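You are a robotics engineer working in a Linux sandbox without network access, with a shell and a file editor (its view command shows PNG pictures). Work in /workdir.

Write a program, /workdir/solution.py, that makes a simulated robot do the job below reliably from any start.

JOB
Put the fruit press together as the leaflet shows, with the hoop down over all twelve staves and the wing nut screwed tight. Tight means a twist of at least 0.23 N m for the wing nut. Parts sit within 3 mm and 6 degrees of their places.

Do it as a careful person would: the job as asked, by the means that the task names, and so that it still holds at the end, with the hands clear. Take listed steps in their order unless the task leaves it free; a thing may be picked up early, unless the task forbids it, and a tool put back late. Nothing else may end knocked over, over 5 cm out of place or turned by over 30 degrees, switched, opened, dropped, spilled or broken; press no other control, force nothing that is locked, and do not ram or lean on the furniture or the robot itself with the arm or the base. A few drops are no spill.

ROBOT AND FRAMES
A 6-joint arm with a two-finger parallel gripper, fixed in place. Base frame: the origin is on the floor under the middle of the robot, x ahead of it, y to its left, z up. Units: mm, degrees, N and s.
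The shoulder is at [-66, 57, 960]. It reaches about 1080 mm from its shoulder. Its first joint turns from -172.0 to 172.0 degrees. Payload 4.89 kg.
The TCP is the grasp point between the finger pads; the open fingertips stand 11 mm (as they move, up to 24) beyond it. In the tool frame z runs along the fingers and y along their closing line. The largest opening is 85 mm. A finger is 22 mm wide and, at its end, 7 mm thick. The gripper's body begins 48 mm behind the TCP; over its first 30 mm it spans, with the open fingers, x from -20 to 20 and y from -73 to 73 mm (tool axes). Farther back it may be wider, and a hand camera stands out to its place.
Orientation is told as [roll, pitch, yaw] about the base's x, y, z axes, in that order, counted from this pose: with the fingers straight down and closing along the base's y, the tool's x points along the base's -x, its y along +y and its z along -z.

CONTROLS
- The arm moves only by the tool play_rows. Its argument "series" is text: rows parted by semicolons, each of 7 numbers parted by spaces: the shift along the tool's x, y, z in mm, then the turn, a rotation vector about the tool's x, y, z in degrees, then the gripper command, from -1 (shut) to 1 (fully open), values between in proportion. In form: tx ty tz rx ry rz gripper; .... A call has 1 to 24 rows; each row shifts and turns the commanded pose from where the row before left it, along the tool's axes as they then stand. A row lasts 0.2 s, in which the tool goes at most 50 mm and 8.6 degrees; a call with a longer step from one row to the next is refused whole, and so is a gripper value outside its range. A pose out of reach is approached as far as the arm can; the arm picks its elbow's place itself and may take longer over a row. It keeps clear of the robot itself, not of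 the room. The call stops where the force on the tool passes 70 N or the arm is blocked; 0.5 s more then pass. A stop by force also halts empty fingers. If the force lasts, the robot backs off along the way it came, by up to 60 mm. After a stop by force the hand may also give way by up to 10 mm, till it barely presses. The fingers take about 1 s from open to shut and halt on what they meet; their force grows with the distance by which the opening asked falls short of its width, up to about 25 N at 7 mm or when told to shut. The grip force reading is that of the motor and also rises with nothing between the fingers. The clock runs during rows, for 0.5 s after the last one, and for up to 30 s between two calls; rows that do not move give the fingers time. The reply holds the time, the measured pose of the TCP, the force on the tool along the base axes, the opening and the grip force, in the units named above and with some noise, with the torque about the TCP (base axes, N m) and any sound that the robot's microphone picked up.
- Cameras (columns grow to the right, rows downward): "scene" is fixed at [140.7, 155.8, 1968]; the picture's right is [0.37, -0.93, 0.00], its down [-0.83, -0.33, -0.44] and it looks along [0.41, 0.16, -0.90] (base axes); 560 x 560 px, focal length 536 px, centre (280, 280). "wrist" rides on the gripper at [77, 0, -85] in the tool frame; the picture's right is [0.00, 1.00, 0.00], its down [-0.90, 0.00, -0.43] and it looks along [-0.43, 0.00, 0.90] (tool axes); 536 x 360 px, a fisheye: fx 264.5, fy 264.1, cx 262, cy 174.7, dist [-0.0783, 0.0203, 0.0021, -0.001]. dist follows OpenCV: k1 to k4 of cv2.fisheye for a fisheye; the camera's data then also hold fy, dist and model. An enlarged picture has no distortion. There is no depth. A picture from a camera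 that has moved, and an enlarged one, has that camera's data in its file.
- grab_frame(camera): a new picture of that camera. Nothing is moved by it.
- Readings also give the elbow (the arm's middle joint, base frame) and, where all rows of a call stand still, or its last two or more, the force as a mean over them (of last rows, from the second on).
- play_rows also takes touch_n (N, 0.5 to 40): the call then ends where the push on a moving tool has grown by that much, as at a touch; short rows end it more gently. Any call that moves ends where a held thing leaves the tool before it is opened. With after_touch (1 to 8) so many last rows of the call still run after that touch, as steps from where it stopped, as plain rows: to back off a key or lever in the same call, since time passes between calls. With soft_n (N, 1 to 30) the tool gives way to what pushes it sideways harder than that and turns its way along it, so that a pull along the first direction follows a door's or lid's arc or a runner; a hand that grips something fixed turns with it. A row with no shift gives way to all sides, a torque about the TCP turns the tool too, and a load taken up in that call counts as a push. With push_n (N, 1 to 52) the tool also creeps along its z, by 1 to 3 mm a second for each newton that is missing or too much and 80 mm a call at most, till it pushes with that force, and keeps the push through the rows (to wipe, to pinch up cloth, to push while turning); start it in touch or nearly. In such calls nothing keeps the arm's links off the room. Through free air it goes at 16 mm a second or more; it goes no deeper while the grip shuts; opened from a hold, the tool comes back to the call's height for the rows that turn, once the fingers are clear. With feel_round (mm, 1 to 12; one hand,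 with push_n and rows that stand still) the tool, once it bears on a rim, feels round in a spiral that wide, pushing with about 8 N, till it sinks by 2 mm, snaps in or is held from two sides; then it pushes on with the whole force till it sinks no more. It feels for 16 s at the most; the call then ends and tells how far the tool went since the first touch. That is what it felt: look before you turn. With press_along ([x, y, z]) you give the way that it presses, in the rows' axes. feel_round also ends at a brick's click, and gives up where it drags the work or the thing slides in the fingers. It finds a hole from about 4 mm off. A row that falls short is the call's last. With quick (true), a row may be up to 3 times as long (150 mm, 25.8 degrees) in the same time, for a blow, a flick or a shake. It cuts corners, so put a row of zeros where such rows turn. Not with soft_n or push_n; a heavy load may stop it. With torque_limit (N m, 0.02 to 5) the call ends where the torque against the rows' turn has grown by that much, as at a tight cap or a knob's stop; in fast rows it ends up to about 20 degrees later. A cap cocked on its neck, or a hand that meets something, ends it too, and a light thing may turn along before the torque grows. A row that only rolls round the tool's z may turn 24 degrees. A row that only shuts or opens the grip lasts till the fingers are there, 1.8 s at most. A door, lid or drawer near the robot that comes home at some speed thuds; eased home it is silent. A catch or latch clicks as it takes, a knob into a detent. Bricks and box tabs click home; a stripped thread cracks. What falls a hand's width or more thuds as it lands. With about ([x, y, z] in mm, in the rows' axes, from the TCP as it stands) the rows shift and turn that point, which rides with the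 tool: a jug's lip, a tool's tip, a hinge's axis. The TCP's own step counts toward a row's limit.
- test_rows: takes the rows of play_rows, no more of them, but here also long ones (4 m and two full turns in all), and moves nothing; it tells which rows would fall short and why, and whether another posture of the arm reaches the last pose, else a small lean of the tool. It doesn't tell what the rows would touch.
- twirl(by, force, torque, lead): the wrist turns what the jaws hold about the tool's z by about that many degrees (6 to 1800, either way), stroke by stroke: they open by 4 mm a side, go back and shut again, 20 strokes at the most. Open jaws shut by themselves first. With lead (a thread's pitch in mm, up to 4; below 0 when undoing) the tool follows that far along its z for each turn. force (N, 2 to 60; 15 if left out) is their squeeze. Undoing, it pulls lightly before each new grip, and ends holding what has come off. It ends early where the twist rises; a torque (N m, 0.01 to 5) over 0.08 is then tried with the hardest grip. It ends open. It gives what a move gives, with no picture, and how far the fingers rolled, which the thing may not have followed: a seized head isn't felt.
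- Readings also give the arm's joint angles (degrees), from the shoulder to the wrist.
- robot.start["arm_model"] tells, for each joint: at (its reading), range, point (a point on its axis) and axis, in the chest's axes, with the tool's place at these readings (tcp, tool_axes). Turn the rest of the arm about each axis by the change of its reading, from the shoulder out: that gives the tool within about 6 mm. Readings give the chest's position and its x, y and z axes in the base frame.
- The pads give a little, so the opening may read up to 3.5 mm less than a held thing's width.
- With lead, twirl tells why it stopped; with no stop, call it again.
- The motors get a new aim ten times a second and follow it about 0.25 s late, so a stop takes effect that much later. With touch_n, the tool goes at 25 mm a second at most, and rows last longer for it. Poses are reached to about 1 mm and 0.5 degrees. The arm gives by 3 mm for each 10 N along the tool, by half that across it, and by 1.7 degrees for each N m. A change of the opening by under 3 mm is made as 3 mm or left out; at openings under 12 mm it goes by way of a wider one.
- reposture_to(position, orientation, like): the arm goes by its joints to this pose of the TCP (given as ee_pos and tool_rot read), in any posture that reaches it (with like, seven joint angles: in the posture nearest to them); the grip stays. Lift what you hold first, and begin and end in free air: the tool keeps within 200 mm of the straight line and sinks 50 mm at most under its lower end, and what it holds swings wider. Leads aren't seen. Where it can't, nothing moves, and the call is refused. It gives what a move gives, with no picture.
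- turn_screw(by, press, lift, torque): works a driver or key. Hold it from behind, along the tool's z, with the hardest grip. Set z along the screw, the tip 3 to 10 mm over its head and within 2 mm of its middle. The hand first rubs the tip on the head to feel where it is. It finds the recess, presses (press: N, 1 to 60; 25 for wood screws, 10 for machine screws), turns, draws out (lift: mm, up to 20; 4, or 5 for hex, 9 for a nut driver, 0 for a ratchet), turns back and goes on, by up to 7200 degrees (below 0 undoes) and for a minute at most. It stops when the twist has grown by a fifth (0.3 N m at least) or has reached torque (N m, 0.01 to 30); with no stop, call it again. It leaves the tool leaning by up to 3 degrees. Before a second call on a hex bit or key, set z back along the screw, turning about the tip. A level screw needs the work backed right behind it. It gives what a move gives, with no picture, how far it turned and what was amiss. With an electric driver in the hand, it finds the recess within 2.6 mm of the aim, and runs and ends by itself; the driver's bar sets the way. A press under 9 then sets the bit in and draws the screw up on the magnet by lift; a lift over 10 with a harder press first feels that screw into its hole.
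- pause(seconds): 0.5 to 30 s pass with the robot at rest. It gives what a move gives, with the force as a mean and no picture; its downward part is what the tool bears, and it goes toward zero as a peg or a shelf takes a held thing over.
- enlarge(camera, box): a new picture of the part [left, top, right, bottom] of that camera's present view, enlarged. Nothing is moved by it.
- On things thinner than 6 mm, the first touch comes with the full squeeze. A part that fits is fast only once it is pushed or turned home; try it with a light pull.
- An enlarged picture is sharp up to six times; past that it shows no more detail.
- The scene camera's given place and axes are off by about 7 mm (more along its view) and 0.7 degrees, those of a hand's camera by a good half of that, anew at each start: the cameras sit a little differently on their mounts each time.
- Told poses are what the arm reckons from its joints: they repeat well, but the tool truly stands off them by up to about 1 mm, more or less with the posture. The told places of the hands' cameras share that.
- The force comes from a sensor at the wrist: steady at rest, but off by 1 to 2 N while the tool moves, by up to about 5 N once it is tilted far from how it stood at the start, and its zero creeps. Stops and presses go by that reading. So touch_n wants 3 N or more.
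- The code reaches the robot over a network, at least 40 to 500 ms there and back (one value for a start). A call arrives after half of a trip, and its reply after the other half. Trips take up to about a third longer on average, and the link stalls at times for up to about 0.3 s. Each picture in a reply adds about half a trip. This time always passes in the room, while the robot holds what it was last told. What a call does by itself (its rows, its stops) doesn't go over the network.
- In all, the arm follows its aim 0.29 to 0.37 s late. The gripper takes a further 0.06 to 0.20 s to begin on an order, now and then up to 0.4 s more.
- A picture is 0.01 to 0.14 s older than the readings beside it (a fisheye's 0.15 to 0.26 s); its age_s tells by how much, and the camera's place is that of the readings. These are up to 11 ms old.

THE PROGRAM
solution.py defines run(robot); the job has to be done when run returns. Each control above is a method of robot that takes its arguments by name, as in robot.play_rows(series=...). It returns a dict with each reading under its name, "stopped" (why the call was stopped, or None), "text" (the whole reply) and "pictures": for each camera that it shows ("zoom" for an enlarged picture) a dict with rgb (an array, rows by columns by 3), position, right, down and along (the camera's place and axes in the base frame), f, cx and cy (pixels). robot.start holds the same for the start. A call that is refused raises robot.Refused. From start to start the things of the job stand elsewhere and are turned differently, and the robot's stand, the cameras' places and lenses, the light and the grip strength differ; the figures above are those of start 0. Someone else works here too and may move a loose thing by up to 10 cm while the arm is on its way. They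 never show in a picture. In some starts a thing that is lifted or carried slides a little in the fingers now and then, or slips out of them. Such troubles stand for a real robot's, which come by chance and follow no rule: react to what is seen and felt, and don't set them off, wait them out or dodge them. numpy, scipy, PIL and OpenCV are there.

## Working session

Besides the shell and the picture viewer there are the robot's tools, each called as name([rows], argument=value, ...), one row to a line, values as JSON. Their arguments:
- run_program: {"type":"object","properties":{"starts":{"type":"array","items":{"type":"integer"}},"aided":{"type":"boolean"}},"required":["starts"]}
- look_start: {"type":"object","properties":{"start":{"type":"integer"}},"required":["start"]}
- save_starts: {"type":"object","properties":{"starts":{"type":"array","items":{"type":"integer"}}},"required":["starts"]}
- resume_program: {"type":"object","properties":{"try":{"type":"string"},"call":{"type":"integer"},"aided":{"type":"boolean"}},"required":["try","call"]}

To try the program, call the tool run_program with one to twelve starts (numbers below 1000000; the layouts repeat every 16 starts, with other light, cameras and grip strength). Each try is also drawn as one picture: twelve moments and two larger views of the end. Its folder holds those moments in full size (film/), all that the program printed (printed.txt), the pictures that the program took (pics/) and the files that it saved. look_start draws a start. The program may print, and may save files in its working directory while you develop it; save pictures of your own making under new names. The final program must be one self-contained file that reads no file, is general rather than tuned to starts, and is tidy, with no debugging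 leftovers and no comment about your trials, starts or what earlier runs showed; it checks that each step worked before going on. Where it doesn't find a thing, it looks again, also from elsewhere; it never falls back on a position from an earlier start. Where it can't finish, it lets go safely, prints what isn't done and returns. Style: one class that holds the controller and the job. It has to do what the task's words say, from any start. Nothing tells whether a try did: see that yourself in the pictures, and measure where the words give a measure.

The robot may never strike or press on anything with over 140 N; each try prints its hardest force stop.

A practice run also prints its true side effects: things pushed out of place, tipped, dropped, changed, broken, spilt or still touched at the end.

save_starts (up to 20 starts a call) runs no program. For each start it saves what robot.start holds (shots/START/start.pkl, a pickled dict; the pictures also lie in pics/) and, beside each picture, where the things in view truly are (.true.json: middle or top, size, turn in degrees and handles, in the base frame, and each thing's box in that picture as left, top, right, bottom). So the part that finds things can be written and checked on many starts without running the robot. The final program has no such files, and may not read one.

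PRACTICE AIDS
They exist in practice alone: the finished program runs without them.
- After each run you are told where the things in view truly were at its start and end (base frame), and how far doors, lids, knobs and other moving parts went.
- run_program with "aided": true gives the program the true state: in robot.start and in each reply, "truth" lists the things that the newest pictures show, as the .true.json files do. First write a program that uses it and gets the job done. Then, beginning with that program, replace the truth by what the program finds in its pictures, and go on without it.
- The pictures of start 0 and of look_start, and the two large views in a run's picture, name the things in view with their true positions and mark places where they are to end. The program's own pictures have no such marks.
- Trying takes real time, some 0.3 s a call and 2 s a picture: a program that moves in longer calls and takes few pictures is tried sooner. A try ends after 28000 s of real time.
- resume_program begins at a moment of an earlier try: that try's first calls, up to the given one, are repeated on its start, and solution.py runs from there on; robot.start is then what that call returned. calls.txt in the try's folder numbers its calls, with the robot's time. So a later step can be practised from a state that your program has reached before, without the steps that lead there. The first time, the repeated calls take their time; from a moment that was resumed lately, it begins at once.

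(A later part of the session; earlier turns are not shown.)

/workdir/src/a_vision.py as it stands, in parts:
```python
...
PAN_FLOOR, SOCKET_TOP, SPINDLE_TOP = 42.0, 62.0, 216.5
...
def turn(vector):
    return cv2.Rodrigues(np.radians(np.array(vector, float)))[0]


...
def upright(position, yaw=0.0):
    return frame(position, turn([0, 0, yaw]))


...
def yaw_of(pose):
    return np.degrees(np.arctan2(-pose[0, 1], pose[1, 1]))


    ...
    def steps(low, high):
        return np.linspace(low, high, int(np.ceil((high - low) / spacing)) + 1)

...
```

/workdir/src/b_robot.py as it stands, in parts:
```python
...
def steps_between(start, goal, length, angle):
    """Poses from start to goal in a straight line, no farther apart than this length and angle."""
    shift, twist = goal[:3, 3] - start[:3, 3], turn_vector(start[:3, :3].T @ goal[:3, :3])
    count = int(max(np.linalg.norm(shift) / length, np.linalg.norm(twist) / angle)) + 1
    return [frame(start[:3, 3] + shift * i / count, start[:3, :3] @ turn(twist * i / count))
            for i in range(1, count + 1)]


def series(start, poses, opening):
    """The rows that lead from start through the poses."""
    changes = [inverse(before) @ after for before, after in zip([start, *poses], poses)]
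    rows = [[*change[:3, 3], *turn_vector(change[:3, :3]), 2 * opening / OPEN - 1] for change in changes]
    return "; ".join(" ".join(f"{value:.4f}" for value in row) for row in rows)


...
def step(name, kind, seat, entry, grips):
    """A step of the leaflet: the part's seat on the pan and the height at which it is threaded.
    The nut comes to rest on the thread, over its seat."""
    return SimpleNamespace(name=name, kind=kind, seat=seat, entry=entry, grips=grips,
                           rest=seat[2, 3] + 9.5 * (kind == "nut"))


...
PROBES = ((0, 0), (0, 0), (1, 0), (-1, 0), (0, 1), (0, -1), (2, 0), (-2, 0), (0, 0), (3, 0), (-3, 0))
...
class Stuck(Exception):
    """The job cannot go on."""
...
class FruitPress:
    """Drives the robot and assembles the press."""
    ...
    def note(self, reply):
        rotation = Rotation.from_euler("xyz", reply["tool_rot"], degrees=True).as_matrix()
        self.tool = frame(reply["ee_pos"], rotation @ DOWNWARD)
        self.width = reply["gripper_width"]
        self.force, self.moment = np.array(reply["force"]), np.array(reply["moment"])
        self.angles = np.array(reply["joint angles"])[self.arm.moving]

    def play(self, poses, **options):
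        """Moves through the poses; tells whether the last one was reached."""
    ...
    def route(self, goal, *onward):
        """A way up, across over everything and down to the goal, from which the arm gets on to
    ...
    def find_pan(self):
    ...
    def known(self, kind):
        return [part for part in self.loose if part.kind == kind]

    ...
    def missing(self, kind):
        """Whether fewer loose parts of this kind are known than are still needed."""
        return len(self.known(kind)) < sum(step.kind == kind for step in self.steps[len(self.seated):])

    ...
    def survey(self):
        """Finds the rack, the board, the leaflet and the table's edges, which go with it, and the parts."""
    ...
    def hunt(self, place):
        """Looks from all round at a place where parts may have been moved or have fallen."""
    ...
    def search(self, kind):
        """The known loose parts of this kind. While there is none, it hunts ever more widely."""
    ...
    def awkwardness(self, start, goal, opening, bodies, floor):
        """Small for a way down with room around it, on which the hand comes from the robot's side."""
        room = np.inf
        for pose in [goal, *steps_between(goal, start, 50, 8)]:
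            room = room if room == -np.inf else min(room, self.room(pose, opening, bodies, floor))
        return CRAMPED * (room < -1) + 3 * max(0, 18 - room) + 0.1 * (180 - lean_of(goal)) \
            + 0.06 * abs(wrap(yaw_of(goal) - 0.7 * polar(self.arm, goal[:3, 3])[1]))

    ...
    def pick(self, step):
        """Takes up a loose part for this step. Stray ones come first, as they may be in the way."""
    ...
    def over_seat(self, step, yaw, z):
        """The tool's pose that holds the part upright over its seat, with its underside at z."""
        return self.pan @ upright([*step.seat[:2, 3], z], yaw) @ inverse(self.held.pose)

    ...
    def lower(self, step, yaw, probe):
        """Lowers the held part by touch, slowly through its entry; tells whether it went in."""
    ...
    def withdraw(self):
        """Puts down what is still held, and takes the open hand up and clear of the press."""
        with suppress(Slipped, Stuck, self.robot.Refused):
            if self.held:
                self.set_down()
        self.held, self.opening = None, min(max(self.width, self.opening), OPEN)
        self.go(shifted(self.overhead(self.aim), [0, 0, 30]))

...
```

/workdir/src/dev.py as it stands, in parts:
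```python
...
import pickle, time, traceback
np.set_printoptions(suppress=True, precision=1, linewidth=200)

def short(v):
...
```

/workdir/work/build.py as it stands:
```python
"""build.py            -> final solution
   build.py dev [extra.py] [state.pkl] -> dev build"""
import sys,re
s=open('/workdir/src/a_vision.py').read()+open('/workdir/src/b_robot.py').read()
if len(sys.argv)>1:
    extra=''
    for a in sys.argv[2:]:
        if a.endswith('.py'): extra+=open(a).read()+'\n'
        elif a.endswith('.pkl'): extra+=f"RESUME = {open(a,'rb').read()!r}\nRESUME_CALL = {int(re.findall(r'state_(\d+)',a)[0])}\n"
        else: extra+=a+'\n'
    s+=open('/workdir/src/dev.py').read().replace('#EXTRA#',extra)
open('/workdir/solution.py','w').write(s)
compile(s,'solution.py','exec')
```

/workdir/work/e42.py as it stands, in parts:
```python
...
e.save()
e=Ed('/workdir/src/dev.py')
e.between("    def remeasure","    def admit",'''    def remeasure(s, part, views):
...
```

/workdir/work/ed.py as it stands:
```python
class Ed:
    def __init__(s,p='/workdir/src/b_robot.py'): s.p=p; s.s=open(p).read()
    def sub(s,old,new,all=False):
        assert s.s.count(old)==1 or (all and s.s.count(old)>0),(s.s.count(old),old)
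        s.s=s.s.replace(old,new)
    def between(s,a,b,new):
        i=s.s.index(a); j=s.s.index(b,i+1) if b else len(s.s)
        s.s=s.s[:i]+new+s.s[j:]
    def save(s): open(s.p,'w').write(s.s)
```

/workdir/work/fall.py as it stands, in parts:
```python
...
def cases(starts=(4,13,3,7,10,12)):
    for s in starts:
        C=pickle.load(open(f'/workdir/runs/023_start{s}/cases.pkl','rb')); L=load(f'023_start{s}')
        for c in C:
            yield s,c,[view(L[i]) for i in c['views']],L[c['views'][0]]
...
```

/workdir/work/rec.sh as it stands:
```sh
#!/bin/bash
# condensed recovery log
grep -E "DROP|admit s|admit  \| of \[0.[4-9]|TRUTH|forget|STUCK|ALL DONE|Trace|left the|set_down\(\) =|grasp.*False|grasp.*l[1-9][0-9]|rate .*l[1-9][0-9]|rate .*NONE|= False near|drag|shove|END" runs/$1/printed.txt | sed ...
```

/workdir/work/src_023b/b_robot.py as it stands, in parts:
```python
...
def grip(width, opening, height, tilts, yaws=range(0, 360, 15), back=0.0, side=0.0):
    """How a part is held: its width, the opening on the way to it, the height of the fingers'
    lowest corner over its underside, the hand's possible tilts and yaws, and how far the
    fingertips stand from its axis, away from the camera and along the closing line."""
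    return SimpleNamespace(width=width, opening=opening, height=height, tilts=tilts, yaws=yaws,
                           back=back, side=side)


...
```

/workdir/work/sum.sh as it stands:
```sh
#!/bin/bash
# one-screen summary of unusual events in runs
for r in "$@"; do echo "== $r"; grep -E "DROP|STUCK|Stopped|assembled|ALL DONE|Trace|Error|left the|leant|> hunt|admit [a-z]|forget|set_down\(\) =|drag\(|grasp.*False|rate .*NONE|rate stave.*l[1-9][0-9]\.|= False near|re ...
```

```bash
cd /workdir; N=14 work/sum.sh 027_start127 027_start129 027_start130 027_start132 027_start138 027_start141 | grep -vE "assembled|END|twist|stopped=.*torque|stopped=.*twist"; grep -c "lower.*False" runs/027*/printed.txt
python - <<'E'
import sys; sys.path.insert(0,'work')
from ed import Ed
e=Ed('/workdir/src/dev.py')
e.sub("np.set_printoptions(","_say = print\n_trace = open('trace.txt', 'w')\ndef print(*a):\n    _say(*a, file=_trace, flush=True)\n    if str(a[0]).startswith(('The press', 'Stopped', 'Traceback', 'END', 'STUCK', 'ALL DONE')): _say(*a)\nnp.set_printoptions(")
e.save()
E
sed -i 's/printed.txt/trace.txt/' work/sum.sh work/rec.sh; for d in runs/027*; do cp $d/printed.txt $d/trace.txt; done
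```

```text
== 027_start127
#87 rate stave<359.4,443.4,908.6 y90.8 l0.0>s1.00 n2 cost 21 w10 o28 <359.4,438.0,1015.4 y90.8 l25.0> room 13.0 0.0s
#109 rate stave<418.3,444.2,908.5 y90.8 l0.0>s1.00 n2 cost 19 w10 o28 <418.4,438.9,1015.4 y90.8 l25.0> room 13.7 0.0s
#131 rate stave<357.4,500.3,908.5 y90.7 l0.0>s1.00 n2 cost 17 w10 o28 <357.4,495.0,1015.4 y90.7 l25.0> room 14.1 0.0s
#153 rate stave<477.6,444.6,908.6 y90.7 l0.0>s1.00 n2 cost 16 w10 o28 <477.6,439.3,1015.4 y90.7 l25.0> room 14.5 0.0s
#181 rate stave<417.3,501.2,908.6 y90.7 l0.0>s1.00 n2 cost 17 w10 o28 <417.3,495.8,1015.4 y90.7 l25.0> room 14.1 0.0s
#204 rate stave<356.5,557.4,908.5 y90.6 l0.0>s1.00 n2 cost 17 w10 o28 <356.6,552.0,1015.4 y90.6 l25.0> room 14.2 0.0s
#227 rate stave<477.0,501.7,908.6 y90.4 l0.0>s1.00 n2 cost 16 w10 o28 <477.0,496.3,1015.4 y90.4 l25.0> room 14.5 0.0s
#249 rate stave<537.6,445.4,908.5 y91.2 l0.0>s1.00 n2 cost 6 w10 o28 <537.7,440.1,1015.4 y91.2 l25.0> room 30.5 0.0s
#271 rate stave<416.4,558.2,908.6 y90.7 l0.0>s1.00 n2 cost 17 w10 o28 <416.5,552.8,1015.4 y90.7 l25.0> room 14.3 0.0s
#293 rate stave<537.2,502.6,908.5 y92.3 l0.0>s1.00 n2 cost 6 w10 o28 <537.4,497.2,1015.4 y92.3 l25.0> room 30.2 0.0s
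#315 rate stave<476.3,558.9,908.6 y90.8 l0.0>s1.00 n2 cost 17 w10 o28 <476.4,553.6,1015.4 y90.8 l25.0> room 14.3 0.0s
#338 rate stave<536.7,559.7,908.5 y91.9 l0.0>s1.00 n2 cost 6 w10 o28 <536.9,554.3,1015.4 y91.9 l25.0> room 54.9 0.0s
#468 t1019 real1190 > hunt([474.5 415.4 898.7])
admit nut<611.7,460.9,899.8 y53.3 l7.6>s0.57 | of 
== 027_start129
#85 rate stave<515.3,496.8,909.4 y90.3 l0.0>s1.00 n2 cost 19 w10 o28 <515.3,491.5,1016.3 y90.3 l25.0> room 13.6 0.0s
#107 rate stave<574.7,496.9,909.4 y90.3 l0.0>s1.00 n2 cost 18 w10 o28 <574.7,491.5,1016.3 y90.3 l25.0> room 14.1 0.0s
#135 rate stave<514.2,553.9,909.4 y90.1 l0.0>s1.00 n2 cost 17 w10 o28 <514.2,548.6,1016.2 y90.1 l25.0> room 14.4 0.0s
#163 rate stave<574.0,553.8,909.4 y90.5 l0.0>s1.00 n1 cost 17 w10 o28 <574.1,548.4,1016.2 y90.5 l25.0> room 14.4 0.0s
#185 rate stave<634.1,496.8,909.4 y90.6 l0.0>s1.00 n2 cost 17 w10 o28 <634.2,491.4,1016.2 y90.6 l25.0> room 14.5 0.0s
#208 rate stave<514.5,611.2,909.4 y90.5 l0.0>s1.00 n1 cost 18 w10 o28 <514.6,605.9,1016.3 y90.5 l25.0> room 13.8 0.0s
#231 rate stave<634.1,553.8,909.4 y90.5 l0.0>s1.00 n1 cost 17 w10 o28 <634.2,548.4,1016.3 y90.5 l25.0> room 14.4 0.0s
#253 rate stave<574.3,610.7,909.4 y90.3 l0.0>s1.00 n1 cost 17 w10 o28 <574.3,605.3,1016.2 y90.3 l25.0> room 14.2 0.0s
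#281 rate stave<694.3,496.8,909.4 y90.8 l0.0>s1.00 n1 cost 6 w10 o28 <694.4,491.5,1016.3 y90.8 l25.0> room 31.2 0.0s
#303 rate stave<634.2,610.6,909.4 y90.6 l0.0>s1.00 n1 cost 17 w10 o28 <634.2,605.3,1016.2 y90.6 l25.0> room 14.2 0.0s
#325 rate stave<693.5,553.8,909.4 y91.1 l0.0>s1.00 n1 cost 6 w10 o28 <693.6,548.5,1016.2 y91.1 l25.0> room 31.0 0.0s
#378 rate stave<693.8,610.3,909.3 y90.5 l0.0>s1.00 n1 cost 6 w10 o28 <693.8,604.9,1016.2 y90.5 l25.0> room 53.4 0.0s
TEXT ['stopped in row 2: the held thing left the tool; the commanded pose is now the measured one']
#448 play_rows stopped=stopped in row 2: the held thing left the tool; the commanded pose is now the measured one {}
== 027_start130
#86 rate stave<415.7,596.8,909.1 y90.2 l0.0>s1.00 n2 cost 20 w10 o28 <415.7,591.5,1016.0 y90.2 l25.0> room 13.1 0.0s
#126 rate stave<475.8,596.5,909.1 y90.6 l0.0>s1.00 n2 cost 21 w10 o28 <475.8,591.1,1015.9 y90.6 l25.0> room 12.9 0.0s
#154 rate stave<415.7,653.6,909.1 y90.6 l0.0>s1.00 n1 cost 20 w10 o28 <415.8,648.3,1015.9 y90.6 l25.0> room 13.0 0.0s
#176 rate stave<535.7,596.6,909.1 y90.2 l0.0>s1.00 n1 cost 21 w10 o28 <535.7,591.2,1015.9 y90.2 l25.0> room 13.0 0.0s
#216 rate stave<475.7,653.6,909.1 y90.3 l0.0>s1.00 n1 cost 20 w10 o28 <475.7,648.2,1016.0 y90.3 l25.0> room 13.1 0.0s
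#257 rate stave<415.6,710.4,909.1 y90.0 l0.0>s1.00 n1 cost 19 w10 o28 <415.6,705.0,1016.0 y90.0 l25.0> room 13.4 0.0s
#298 rate stave<595.6,596.6,909.1 y90.7 l0.0>s1.00 n1 cost 6 w10 o28 <595.6,591.3,1015.9 y90.7 l25.0> room 30.6 0.0s
#320 rate stave<535.7,653.5,909.1 y90.3 l0.0>s1.00 n1 cost 20 w10 o28 <535.7,648.2,1015.9 y90.3 l25.0> room 13.1 0.0s
#342 rate stave<475.5,710.3,909.1 y90.0 l0.0>s1.00 n1 cost 19 w10 o28 <475.5,704.9,1015.9 y90.0 l25.0> room 13.4 0.0s
#364 rate stave<595.6,653.6,909.1 y90.2 l0.0>s1.00 n1 cost 6 w10 o28 <595.6,648.3,1016.0 y90.2 l25.0> room 30.8 0.0s
#392 rate stave<535.5,710.3,909.1 y89.8 l0.0>s1.00 n1 cost 19 w10 o28 <535.5,705.0,1015.9 y89.8 l25.0> room 13.5 0.0s
#415 rate stave<595.1,710.4,909.1 y89.8 l0.0>s1.00 n1 cost 6 w10 o28 <595.1,705.0,1016.0 y89.8 l25.0> room 51.7 0.0s
#603 spin(<517.0,349.2,1130.0 y1.1 l0.0>,39.71) = False Mz-0.01 <517.3,348.9,1129.3 y141.5 l0.1>
#631 spin(<517.2,349.2,1130.0 y140.3 l0.0>,178.92) = True Mz-0.04 <516.7,350.3,1128.6 y0.2 l0.1>
== 027_start132
TEXT ['stopped in row 4: the held thing left the tool; the commanded pose is now the measured one']
#51 play_rows stopped=stopped in row 4: the held thing left the tool; the commanded pose is now the measured one {}
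#62 locate(strainer disc) = None
#62 t131 real261 > hunt([ 393.7  117.8 1105.1])
admit strainer<402.0,110.5,909.4 y-0.0 l0.0>s0.50 | of [0.5, 0.5, 0.5, 0.5]
#121 rate stave<416.1,547.3,909.6 y89.7 l0.0>s1.00 n2 cost 20 w10 o28 <416.1,542.0,1016.5 y89.7 l25.0> room 13.1 0.0s
#143 rate stave<476.2,547.3,909.6 y89.9 l0.0>s1.00 n2 cost 21 w10 o28 <476.2,541.9,1016.5 y89.9 l25.0> room 12.9 0.0s
#165 rate stave<416.3,604.4,909.6 y89.8 l0.0>s1.00 n2 cost 20 w10 o28 <416.3,599.0,1016.5 y89.8 l25.0> room 13.0 0.0s
#187 rate stave<536.0,547.0,909.6 y90.0 l0.0>s1.00 n2 cost 21 w10 o28 <536.0,541.6,1016.4 y90.0 l25.0> room 13.1 0.0s
#209 rate stave<476.2,604.0,909.6 y89.7 l0.0>s1.00 n2 cost 20 w10 o28 <476.2,598.6,1016.5 y89.7 l25.0> room 13.2 0.0s
#238 rate stave<416.1,661.1,909.6 y89.6 l0.0>s1.00 n1 cost 19 w10 o28 <416.1,655.8,1016.5 y89.6 l25.0> room 13.4 0.0s
#279 rate stave<596.0,547.1,909.6 y90.0 l0.0>s1.00 n1 cost 6 w10 o28 <596.0,541.8,1016.5 y90.0 l25.0> room 30.7 0.0s
#301 rate stave<536.5,604.4,909.6 y90.1 l0.0>s1.00 n1 cost 22 w10 o28 <536.5,599.1,1016.5 y90.1 l25.0> room 12.7 0.0s
#323 rate stave<476.1,660.7,909.6 y89.7 l0.0>s1.00 n1 cost 19 w10 o28 <476.1,655.4,1016.4 y89.7 l25.0> room 13.4 0.0s
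== 027_start138
#87 rate stave<365.8,497.4,909.4 y90.0 l0.0>s1.00 n2 cost 20 w10 o28 <365.8,492.1,1016.3 y90.0 l25.0> room 13.2 0.0s
#109 rate stave<425.7,497.4,909.4 y90.0 l0.0>s1.00 n2 cost 20 w10 o28 <425.7,492.1,1016.2 y90.0 l25.0> room 13.4 0.0s
#162 rate stave<365.8,554.5,909.4 y90.2 l0.0>s1.00 n2 cost 21 w10 o28 <365.9,549.1,1016.2 y90.2 l25.0> room 12.9 0.0s
#185 rate stave<485.6,497.4,909.4 y90.2 l0.0>s1.00 n2 cost 20 w10 o28 <485.6,492.1,1016.2 y90.2 l25.0> room 13.4 0.0s
#207 rate stave<425.6,554.6,909.4 y90.1 l0.0>s1.00 n2 cost 20 w10 o28 <425.6,549.3,1016.2 y90.1 l25.0> room 13.1 0.0s
#247 rate stave<365.8,611.7,909.4 y90.2 l0.0>s1.00 n2 cost 21 w10 o28 <365.8,606.3,1016.2 y90.2 l25.0> room 12.7 0.0s
#269 rate stave<545.8,497.4,909.3 y89.8 l0.0>s1.00 n2 cost 6 w10 o28 <545.8,492.1,1016.2 y89.8 l25.0> room 31.3 0.0s
#291 rate stave<486.0,554.3,909.4 y90.0 l0.0>s1.00 n2 cost 21 w10 o28 <486.0,549.0,1016.2 y90.0 l25.0> room 13.0 0.0s
#356 rate stave<425.9,611.5,909.4 y90.1 l0.0>s1.00 n2 cost 21 w10 o28 <426.0,606.1,1016.2 y90.1 l25.0> room 12.7 0.0s
#379 rate stave<545.6,554.4,909.3 y90.0 l0.0>s1.00 n2 cost 6 w10 o28 <545.6,549.0,1016.2 y90.0 l25.0> room 31.4 0.0s
#407 rate stave<485.6,611.2,909.4 y90.0 l0.0>s1.00 n1 cost 20 w10 o28 <485.6,605.9,1016.2 y90.0 l25.0> room 13.1 0.0s
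#429 rate stave<545.4,611.0,909.3 y90.0 l0.0>s1.00 n1 cost 6 w10 o28 <545.4,605.7,1016.2 y90.0 l25.0> room 52.7 0.0s
#616 spin(<401.1,242.7,1130.2 y4.4 l0.0>,44.96) = False Mz0.00 <400.9,242.3,1129.9 y139.7 l0.4>
#645 spin(<401.0,242.5,1130.2 y136.5 l0.0>,177.01) = True Mz-0.09 <401.6,243.0,1130.1 y1.2 l0.3>
== 027_start141
#89 rate stave<315.5,448.4,909.3 y90.0 l0.0>s1.00 n2 cost 19 w10 o28 <315.5,443.0,1016.2 y90.0 l25.0> room 13.4 0.0s
#111 rate stave<375.6,448.0,909.3 y89.8 l0.0>s1.00 n2 cost 19 w10 o28 <375.5,442.7,1016.1 y89.8 l25.0> room 13.5 0.0s
#133 rate stave<315.3,505.1,909.3 y89.6 l0.0>s1.00 n2 cost 18 w10 o28 <315.3,499.7,1016.1 y89.6 l25.0> room 13.8 0.0s
#185 rate stave<435.3,448.6,909.3 y89.9 l0.0>s1.00 n2 cost 19 w10 o28 <435.3,443.3,1016.1 y89.9 l25.0> room 13.5 0.0s
#207 rate stave<375.3,505.6,909.3 y89.7 l0.0>s1.00 n2 cost 19 w10 o28 <375.3,500.2,1016.1 y89.7 l25.0> room 13.6 0.0s
#230 rate stave<315.5,562.3,909.3 y89.9 l0.0>s1.00 n2 cost 19 w10 o28 <315.5,557.0,1016.1 y89.9 l25.0> room 13.5 0.0s
#252 rate stave<495.4,448.4,909.3 y89.5 l0.0>s1.00 n2 cost 6 w10 o28 <495.3,443.0,1016.1 y89.5 l25.0> room 32.1 0.0s
#274 rate stave<435.3,505.2,909.3 y89.7 l0.0>s1.00 n2 cost 19 w10 o28 <435.3,499.9,1016.1 y89.7 l25.0> room 13.7 0.0s
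#302 rate stave<375.7,563.0,909.4 y90.3 l0.0>s1.00 n2 cost 20 w10 o28 <375.7,557.7,1016.2 y90.3 l25.0> room 13.0 0.0s
#330 rate stave<495.3,505.4,909.3 y89.5 l0.0>s1.00 n2 cost 6 w10 o28 <495.3,500.0,1016.1 y89.5 l25.0> room 32.1 0.0s
#352 rate stave<435.5,562.6,909.4 y89.7 l0.0>s1.00 n2 cost 19 w10 o28 <435.5,557.3,1016.2 y89.7 l25.0> room 13.5 0.0s
#375 rate stave<495.4,562.8,909.4 y90.2 l0.0>s1.00 n2 cost 6 w10 o28 <495.4,557.4,1016.2 y90.2 l25.0> room 50.9 0.0s
#563 spin(<385.8,212.0,1130.2 y48.5 l0.0>,91.42) = False Mz0.00 <385.6,211.1,1130.0 y137.2 l0.1>
#594 spin(<385.7,212.3,1130.2 y-40.2 l0.0>,2.73) = True Mz-0.02 <385.3,212.0,1130.0 y46.5 l0.2>
runs/027_start127/printed.txt:1
runs/027_start129/printed.txt:11
runs/027_start130/printed.txt:14
runs/027_start132/printed.txt:5
runs/027_start138/printed.txt:16
runs/027_start141/printed.txt:7
```

```bash
cd /workdir; sed -i 's/rate stave.\*l\[1-9\]\[0-9\]\\\./rate [a-z]*<[^ ]* [^ ]* l[1-9][0-9]/' work/sum.sh; grep -o "rate [^|]*|= False" work/sum.sh; N=14 work/sum.sh 027_start129  | tail -n +2 | grep -vE "assembled|END|twist|spin"; for r in 127 129 130 132 138 141; do echo -n "$r: "; grep -E "lower\(" runs/027_start$r/trace.txt | sed -E 's/.*lower\(([a-z]+)( ([0-9a-z]+))?,([-0-9.]+),\[([-0-9]+),([-0-9]+)\]\) = (T|F).* gap([-0-9.]+)/\1\3 \5,\6 \7 \8/' | awk '{if($1!=p){printf " | %s",$1}; p=$1; if($3=="F") printf " (%s)g%.0f",$2,$4; else if($2!="0,0") printf " [%s]",$2}' | sed -E 's/ \| [a-z0-9]+( \| [a-z0-9]+)* \| / | /g'; echo; done
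```

```text
rate [a-z]*<[^ ]* [^ ]* l[1-9][0-9]|= False
TEXT ['stopped in row 2: the held thing left the tool; the commanded pose is now the measured one']
#448 play_rows stopped=stopped in row 2: the held thing left the tool; the commanded pose is now the measured one {}
#459 locate(block 1) = None
#459 t1042 real1160 > hunt([624.5  64.3 966. ])
admit block<626.7,66.3,908.9 y-0.0 l0.0>s0.72 | of [0.72, 0.27, 0.25, 0.23, 0.22, 0.17]
#562 rate nut<768.8,512.9,901.1 y0.9 l11.7>s0.49 n4 cost 46 w28 o44 <765.0,513.8,932.8 y0.9 l13.5> room 3.7 0.1s
127:  | stave4 (0,0)g18 | wingnut
129:  | stave2 (0,0)g17 | stave3 (0,0)g17 | stave8 (0,0)g18 | stave11 (0,0)g18 (0,0)g17 (1,0)g18 (-1,0)g17 (0,1)g18 [0,-1] | stave12 (0,0)g18 (0,0)g18 (1,0)g21 [-1,0] | wingnut
130:  | stave1 (0,0)g18 (0,0)g18 (1,0)g21 [-1,0] | stave2 (0,0)g19 | stave4 (0,0)g17 (0,0)g18 (1,0)g19 [-1,0] | stave5 (0,0)g19 (0,0)g19 (1,0)g21 [-1,0] | stave6 (0,0)g24 (0,0)g24 (1,0)g21 [-1,0] | stave10 (0,0)g18 | wingnut
132:  | stave5 (0,0)g19 | stave6 (0,0)g19 (0,0)g19 (1,0)g21 [-1,0] | stave10 (0,0)g18 | wingnut
138:  | stave2 (0,0)g18 (0,0)g18 (1,0)g18 (-1,0)g18 (0,1)g19 [0,-1] | stave5 (0,0)g18 (0,0)g18 (1,0)g18 [-1,0] | stave8 (0,0)g17 (0,0)g18 (1,0)g20 (-1,0)g18 (0,1)g18 (0,-1)g18 (2,0)g20 [-2,0] | stave10 (0,0)g18 | wingnut
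141:  | stave3 (0,0)g18 (0,0)g18 (1,0)g18 (-1,0)g18 (0,1)g18 [0,-1] | stave8 (0,0)g18 | stave9 (0,0)g18 | wingnut
```

```bash
cd /workdir; cat > work/probes.py <<'E'
import re,glob,sys,collections
tot=collections.Counter()
for d in sorted(sum([glob.glob(f'/workdir/runs/{p}*') for p in sys.argv[1:]],[])):
    import os
    f=d+'/trace.txt' if os.path.exists(d+'/trace.txt') else d+'/printed.txt'
    n=0;out=[];mv=[]
    for l in open(f):
        m=re.search(r'lower\(stave (\d+),([-0-9.]+),\[([-0-9]+),([-0-9]+)\]\) = (T|F)',l)
        if m:
            tot[(m[3],m[4],m[5])]+=1; n+=m[5]=='T'
            if m[5]=='T' and (m[3],m[4])!=('0','0'): out.append(f"s{m[1]}:{m[3]},{m[4]}")
    print(d[-12:],n,' '.join(out))
for k in sorted(tot): print(k,tot[k],end='; ')
E
python work/probes.py 022 023 024 027; grep -A7 -E "> fit_in\(stave (4|5|6)\)" runs/027_start130/trace.txt | head -0; awk '/> fit_in\(stave 4\)/,/> fit_in\(stave 7\)/' runs/027_start130/trace.txt | grep -E "measure_held|lower|ok=False" | cut -c1-175 | sed -E 's/^ +//' | head -40
```

```text
022_start101 12 
022_start105 12 s6:-1,0 s7:-1,0
022_start111 12 s5:1,0 s9:-1,0 s12:1,0
022_start112 12 s2:-1,0 s3:1,0 s4:0,1 s12:-1,0
022_start113 12 
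022_start114 11 
022_start115 12 s9:0,-1
022_start119 12 s7:-1,0 s12:-1,0
/023_start10 6 s4:-1,0
/023_start12 6 s1:-1,0
/023_start13 6 
s/023_start3 5 
s/023_start4 2 
s/023_start7 1 
024_start201 11 
024_start202 9 s7:1,0
024_start204 7 
024_start206 8 s2:-1,0
024_start211 12 s7:-1,0
024_start215 8 s4:0,-1 s5:-1,0 s6:-1,0
027_start127 12 
027_start129 12 s11:0,-1 s12:-1,0
027_start130 12 s1:-1,0 s4:-1,0 s5:-1,0 s6:-1,0
027_start132 12 s6:-1,0
027_start138 12 s2:0,-1 s5:-1,0 s8:-2,0
027_start141 12 s3:0,-1
('-1', '0', 'F') 7; ('-1', '0', 'T') 20; ('-2', '0', 'T') 1; ('0', '-1', 'F') 1; ('0', '-1', 'T') 5; ('0', '0', 'F') 96; ('0', '0', 'T') 217; ('0', '1', 'F') 6; ('0', '1', 'T') 1; ('1', '0', 'F') 27; ('1', '0', 'T') 4; ('2', '0', 'F') 1; #186 measure_held() = None s[0.72,0.52,0.35,0.28,0.23] moved<-1.1,-0.5,0.3 y0.1 l0.7>[0.4 0.6 0.1] w9.9
#189 t414 play{'touch_n': 5} n16 ok=False <579.6,343.5,1064.7 y89.9 l25.4> err[ 0.8 -0.7 32.4][ 0.3 -0.2 -0.2] F[-0.5 -1.3  0.6] M[-0.07 -0.07 -0.08] w9.9
#189 lower(stave 4,-90.00,[0,0]) = False gap17.3
#192 measure_held() = None s[0.81,0.65,0.49,0.26,0.23] moved<1.7,-0.7,0.1 y0.0 l1.0>[-0.3 -0.9  0. ] w9.9
#195 t430 play{'touch_n': 5} n16 ok=False <579.0,344.0,1064.8 y89.8 l24.9> err[ 0.1  0.1 32.4][-0.2  0.2 -0.1] F[-0.3 -1.9  0.9] M[0.05 -0.07 -0.08] w9.9
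#195 lower(stave 4,-90.00,[0,0]) = False gap17.5
#198 measure_held() = None s[0.78,0.57,0.37,0.29,0.23] moved<-0.8,0.2,0.1 y-0.0 l0.5>[ 0.   0.5 -0. ] w9.9
#201 t445 play{'touch_n': 5} n16 ok=False <578.6,345.5,1065.7 y89.9 l24.8> err[-0.3  0.4 33.6][ 0.1 -0.3 -0.1] F[-0.1 -1.   0.9] M[0.05 -0.05 -0.06] w9.9
#201 lower(stave 4,-90.00,[1,0]) = False gap18.6
#204 measure_held() = None s[0.68,0.58,0.33,0.26,0.23] moved<-0.9,-0.3,-0.3 y0.0 l0.5>[-0.1  0.5  0. ] w9.9
#207 t460 play{'touch_n': 5} n16 ok=False <578.6,343.7,1047.5 y89.8 l25.8> err[-0.3  0.9 15.2][-0.1  0.2 -0. ] F[-0.4 -1.3  1.8] M[0.09 -0.10 -0.09] w9.9
#207 lower(stave 4,-90.00,[-1,0]) = True gap0.2
#227 measure_held() = None s[0.72,0.42,0.41,0.29,0.27] moved<1.3,0.2,1.2 y0.0 l0.8>[ 0.2 -0.8  0. ] w9.9
#230 t509 play{'touch_n': 5} n16 ok=False <569.3,385.3,1066.9 y-59.4 l24.2> err[ 0.4  0.6 34.3][0.  0.1 0.4] F[0.1 1.7 0.7] M[-0.11 0.08 -0.03] w9.9
#230 lower(stave 5,120.00,[0,0]) = False gap19.3
#233 measure_held() = None s[0.67,0.65,0.38,0.33,0.24] moved<0.0,-0.2,-0.3 y0.0 l0.1>[-0.1 -0.   0. ] w9.9
#236 t524 play{'touch_n': 5} n16 ok=False <568.8,385.0,1066.5 y-59.8 l24.0> err[-0.1  0.2 33.7][-0.  -0.1 -0.1] F[-0.1  1.6  1.3] M[0.01 0.10 -0.03] w9.9
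#236 lower(stave 5,120.00,[0,0]) = False gap18.7
#239 measure_held() = None s[0.67,0.64,0.40,0.33,0.25] moved<-0.1,0.0,-0.0 y-0.0 l0.0>[-0.  0. -0.] w9.9
#242 t539 play{'touch_n': 5} n16 ok=False <569.3,383.3,1069.0 y-59.8 l24.2> err[-0.2 -0.4 36.2][ 0.1  0.  -0. ] F[0.5 1.6 1.5] M[-0.14 0.02 -0.03] w9.9
#242 lower(stave 5,120.00,[1,0]) = False gap21.2
#245 measure_held() = None s[0.68,0.46,0.41,0.28,0.24] moved<-0.0,-0.1,-0.1 y0.0 l0.0>[-0.  0.  0.] w9.9
#248 t555 play{'touch_n': 5} n16 ok=False <568.3,385.5,1049.1 y-59.8 l24.1> err[ 0.3 -0.3 16.3][ 0.  -0.1 -0. ] F[0.1 1.9 0.7] M[-0.20 -0.03 -0.02] w9.9
#248 lower(stave 5,120.00,[-1,0]) = True gap1.3
#268 measure_held() = None s[0.72,0.52,0.42,0.31,0.24] moved<-0.4,-0.3,4.6 y0.0 l0.3>[-0.   0.3  0. ] w9.9
#271 t604 play{'touch_n': 5} n16 ok=False <543.1,405.9,1066.9 y-30.3 l25.1> err[-1.1 -0.4 38.9][-0.2 -0.1  0.1] F[0.1 1.8 0.8] M[-0.14 0.06 -0.07] w9.9
#271 lower(stave 6,150.00,[0,0]) = False gap23.9
#274 measure_held() = None s[0.75,0.52,0.44,0.34,0.26] moved<-0.3,0.1,0.2 y-0.0 l0.2>[-0.1  0.2 -0. ] w9.9
#277 t618 play{'touch_n': 5} n16 ok=False <544.1,405.9,1067.1 y-30.1 l25.6> err[ 0.2 -0.3 39.3][0.3 0.2 0.1] F[0.1 2.  1.6] M[-0.22 -0.03 -0.07] w9.9
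#277 lower(stave 6,150.00,[0,0]) = False gap24.4
#280 measure_held() = None s[0.78,0.54,0.42,0.32,0.26] moved<2.8,0.1,-3.9 y-0.0 l1.7>[ 0.  -1.7 -0. ] w9.9
#283 t632 play{'touch_n': 5} n16 ok=False <545.1,405.4,1067.4 y-30.7 l24.1> err[-0.2 -0.1 35.7][-0.3  0.4 -0.4] F[-0.6  1.4  0.6] M[-0.11 -0.05 -0.02] w9.9
#283 lower(stave 6,150.00,[1,0]) = False gap20.7
#286 measure_held() = None s[0.77,0.57,0.44,0.30,0.29] moved<-0.7,-0.4,0.4 y0.1 l0.4>[-0.1  0.4  0.1] w9.9
#289 t648 play{'touch_n': 5} n16 ok=False <543.2,406.7,1047.8 y-30.0 l23.6> err[ 0.4 -0.3 16.5][ 0.3 -0.5  0.2] F[-0.2  0.9  1.9] M[-0.19 -0.09 -0.04] w9.9
#289 lower(stave 6,150.00,[-1,0]) = True gap1.4
```

```bash
cd /workdir/work && cat > e43.py <<'E'
from ed import Ed
e=Ed()
e.sub("PROBES = ((0, 0), (0, 0), (1, 0), (-1, 0), (0, 1), (0, -1), (2, 0), (-2, 0), (0, 0), (3, 0), (-3, 0))",
      "PROBES = np.array([(0, 0), (-1, 0), (0, 0), (1, 0), (0, -1), (0, 1), (-2, 0), (2, 0), (0, 0), (-3, 0), (3, 0)])")
e.sub('''        self.hunts = 0
''','''        self.hunts = 0
        self.stave_aim = np.array([-0.5, -0.2])
''')
e.sub('''    def lower(self, step, yaw, probe):
        """Lowers the held part by touch, slowly through its entry; tells whether it went in."""
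        aside = (self.pan @ upright([0, 0, 0], yaw))[:3, :2] @ probe * (1.3 if step.kind == "stave" else 2.2)
''','''    def lower(self, step, yaw, offset):
        """Lowers the held part by touch, slowly through its entry, at an offset along the hand's
        level axes; tells whether it went in."""
        aside = turn([0, 0, yaw_of(self.aim)])[:, :2] @ offset
''')
e.sub('''        a little aside. Tells whether it got there."""
        for probe in PROBES:
''','''        a little aside; the aim for the next stave learns from that. Tells whether it got there."""
        is_stave = step.kind == "stave"
        for probe in PROBES:
''')
e.sub('''            elif self.lower(step, yaw, probe):
                return True
''','''            elif self.lower(step, yaw, self.stave_aim + 1.3 * probe if is_stave else 2.2 * probe):
                self.stave_aim += 0.35 * np.sign(probe) * is_stave
                return True
''')
e.save()
E
python e43.py
cat > drops2.py <<'E'
# deliberate drops of the round parts (aided): how do they land?
def drop(d, st, rng, share=1.0):
    bodies, seat = d.bodies()[len(d.seated) + 1:], st.seat[2, 3]
    yaws = sorted(np.arange(0, 360, 30), key=lambda yaw: d.awkwardness(d.over_seat(st, yaw, st.entry + 20), d.over_seat(st, yaw, seat), d.held.grip.opening, bodies, d.level))
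    way = d.route(d.over_seat(st, yaws[0], SPINDLE_TOP + 25))
    poses = []
    for a, b in zip([d.aim, *way], way): poses += steps_between(a, b, 40, 8)
    k = int(rng.integers(1, len(poses) * share))
    first = max(k - 6, 0)
    if first: d.play(poses[:first])
    tail = poses[k + 1:k + 3] or [poses[k]] * 2
    opening = d.held.grip.opening
    text = series(d.aim, poses[first:k + 1], 0) + '; ' + series(poses[k], tail, opening)
    d.held = None; d.opening = opening
    r = d.robot.play_rows(series=text); d.note(r); d.aim = d.tool if r['stopped'] else tail[-1]
    print(f'#{d.robot.n} DROP', st.name, k, len(poses), short(d.tool), r.get('heard'))
def MAIN(d):
    rng = np.random.default_rng(int(abs(d.tool[0,3]*100)))
    d.find_pan(); d.survey(); cases = []
    order = [d.steps[i] for i in (0, 1, 15, 14, 18, 19, 15)] * 3
    lost = set()
    d.missing = lambda kind: FruitPress.missing(d, kind) and kind != 'stave' and kind == cur[0]
    d.search = lambda kind: d.known(kind) or (_ for _ in ()).throw(Stuck('gone'))
    d.state = lambda: {}
    cur = [None]
    for st in order:
        cur[0] = st.kind
        if not d.known(st.kind): continue
        if st.kind == 'block': d.loose = list(rng.permutation(np.array(d.loose, object)))
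        try:
            d.pick(st); drop(d, st, rng, 0.95)
        except Slipped: print('REAL SLIP')
        except Stuck as e: print('STUCK', e); continue
        place = d.tool[:3, 3]; n0 = len(d.log); before = list(d.loose)
        d.hunt(place)
        new = [p for p in d.loose if all(p is not q for q in before)]
        T = [(t['name'].split()[-1], t['centre'], t['tilt']) for t in d.robot.grab_frame(camera='scene')['truth'] if st.kind in t['name'] or (st.kind == 'ram' and 'ram' in t['name'])]
        print('CASE', st.kind, n0, 'found', [short(p) for p in new], 'TRUTH', T)
        cases.append(dict(kind=st.kind, views=list(range(n0, n0 + 4)), truth=T, found=[(p.pose, p.score) for p in new], place=place, loose=[(p.kind, p.pose) for p in before]))
        pickle.dump(cases, open('cases.pkl', 'wb'))
    d.withdraw()
E
cd ..; python work/build.py dev work/drops2.py
```

```text
(no output)
```

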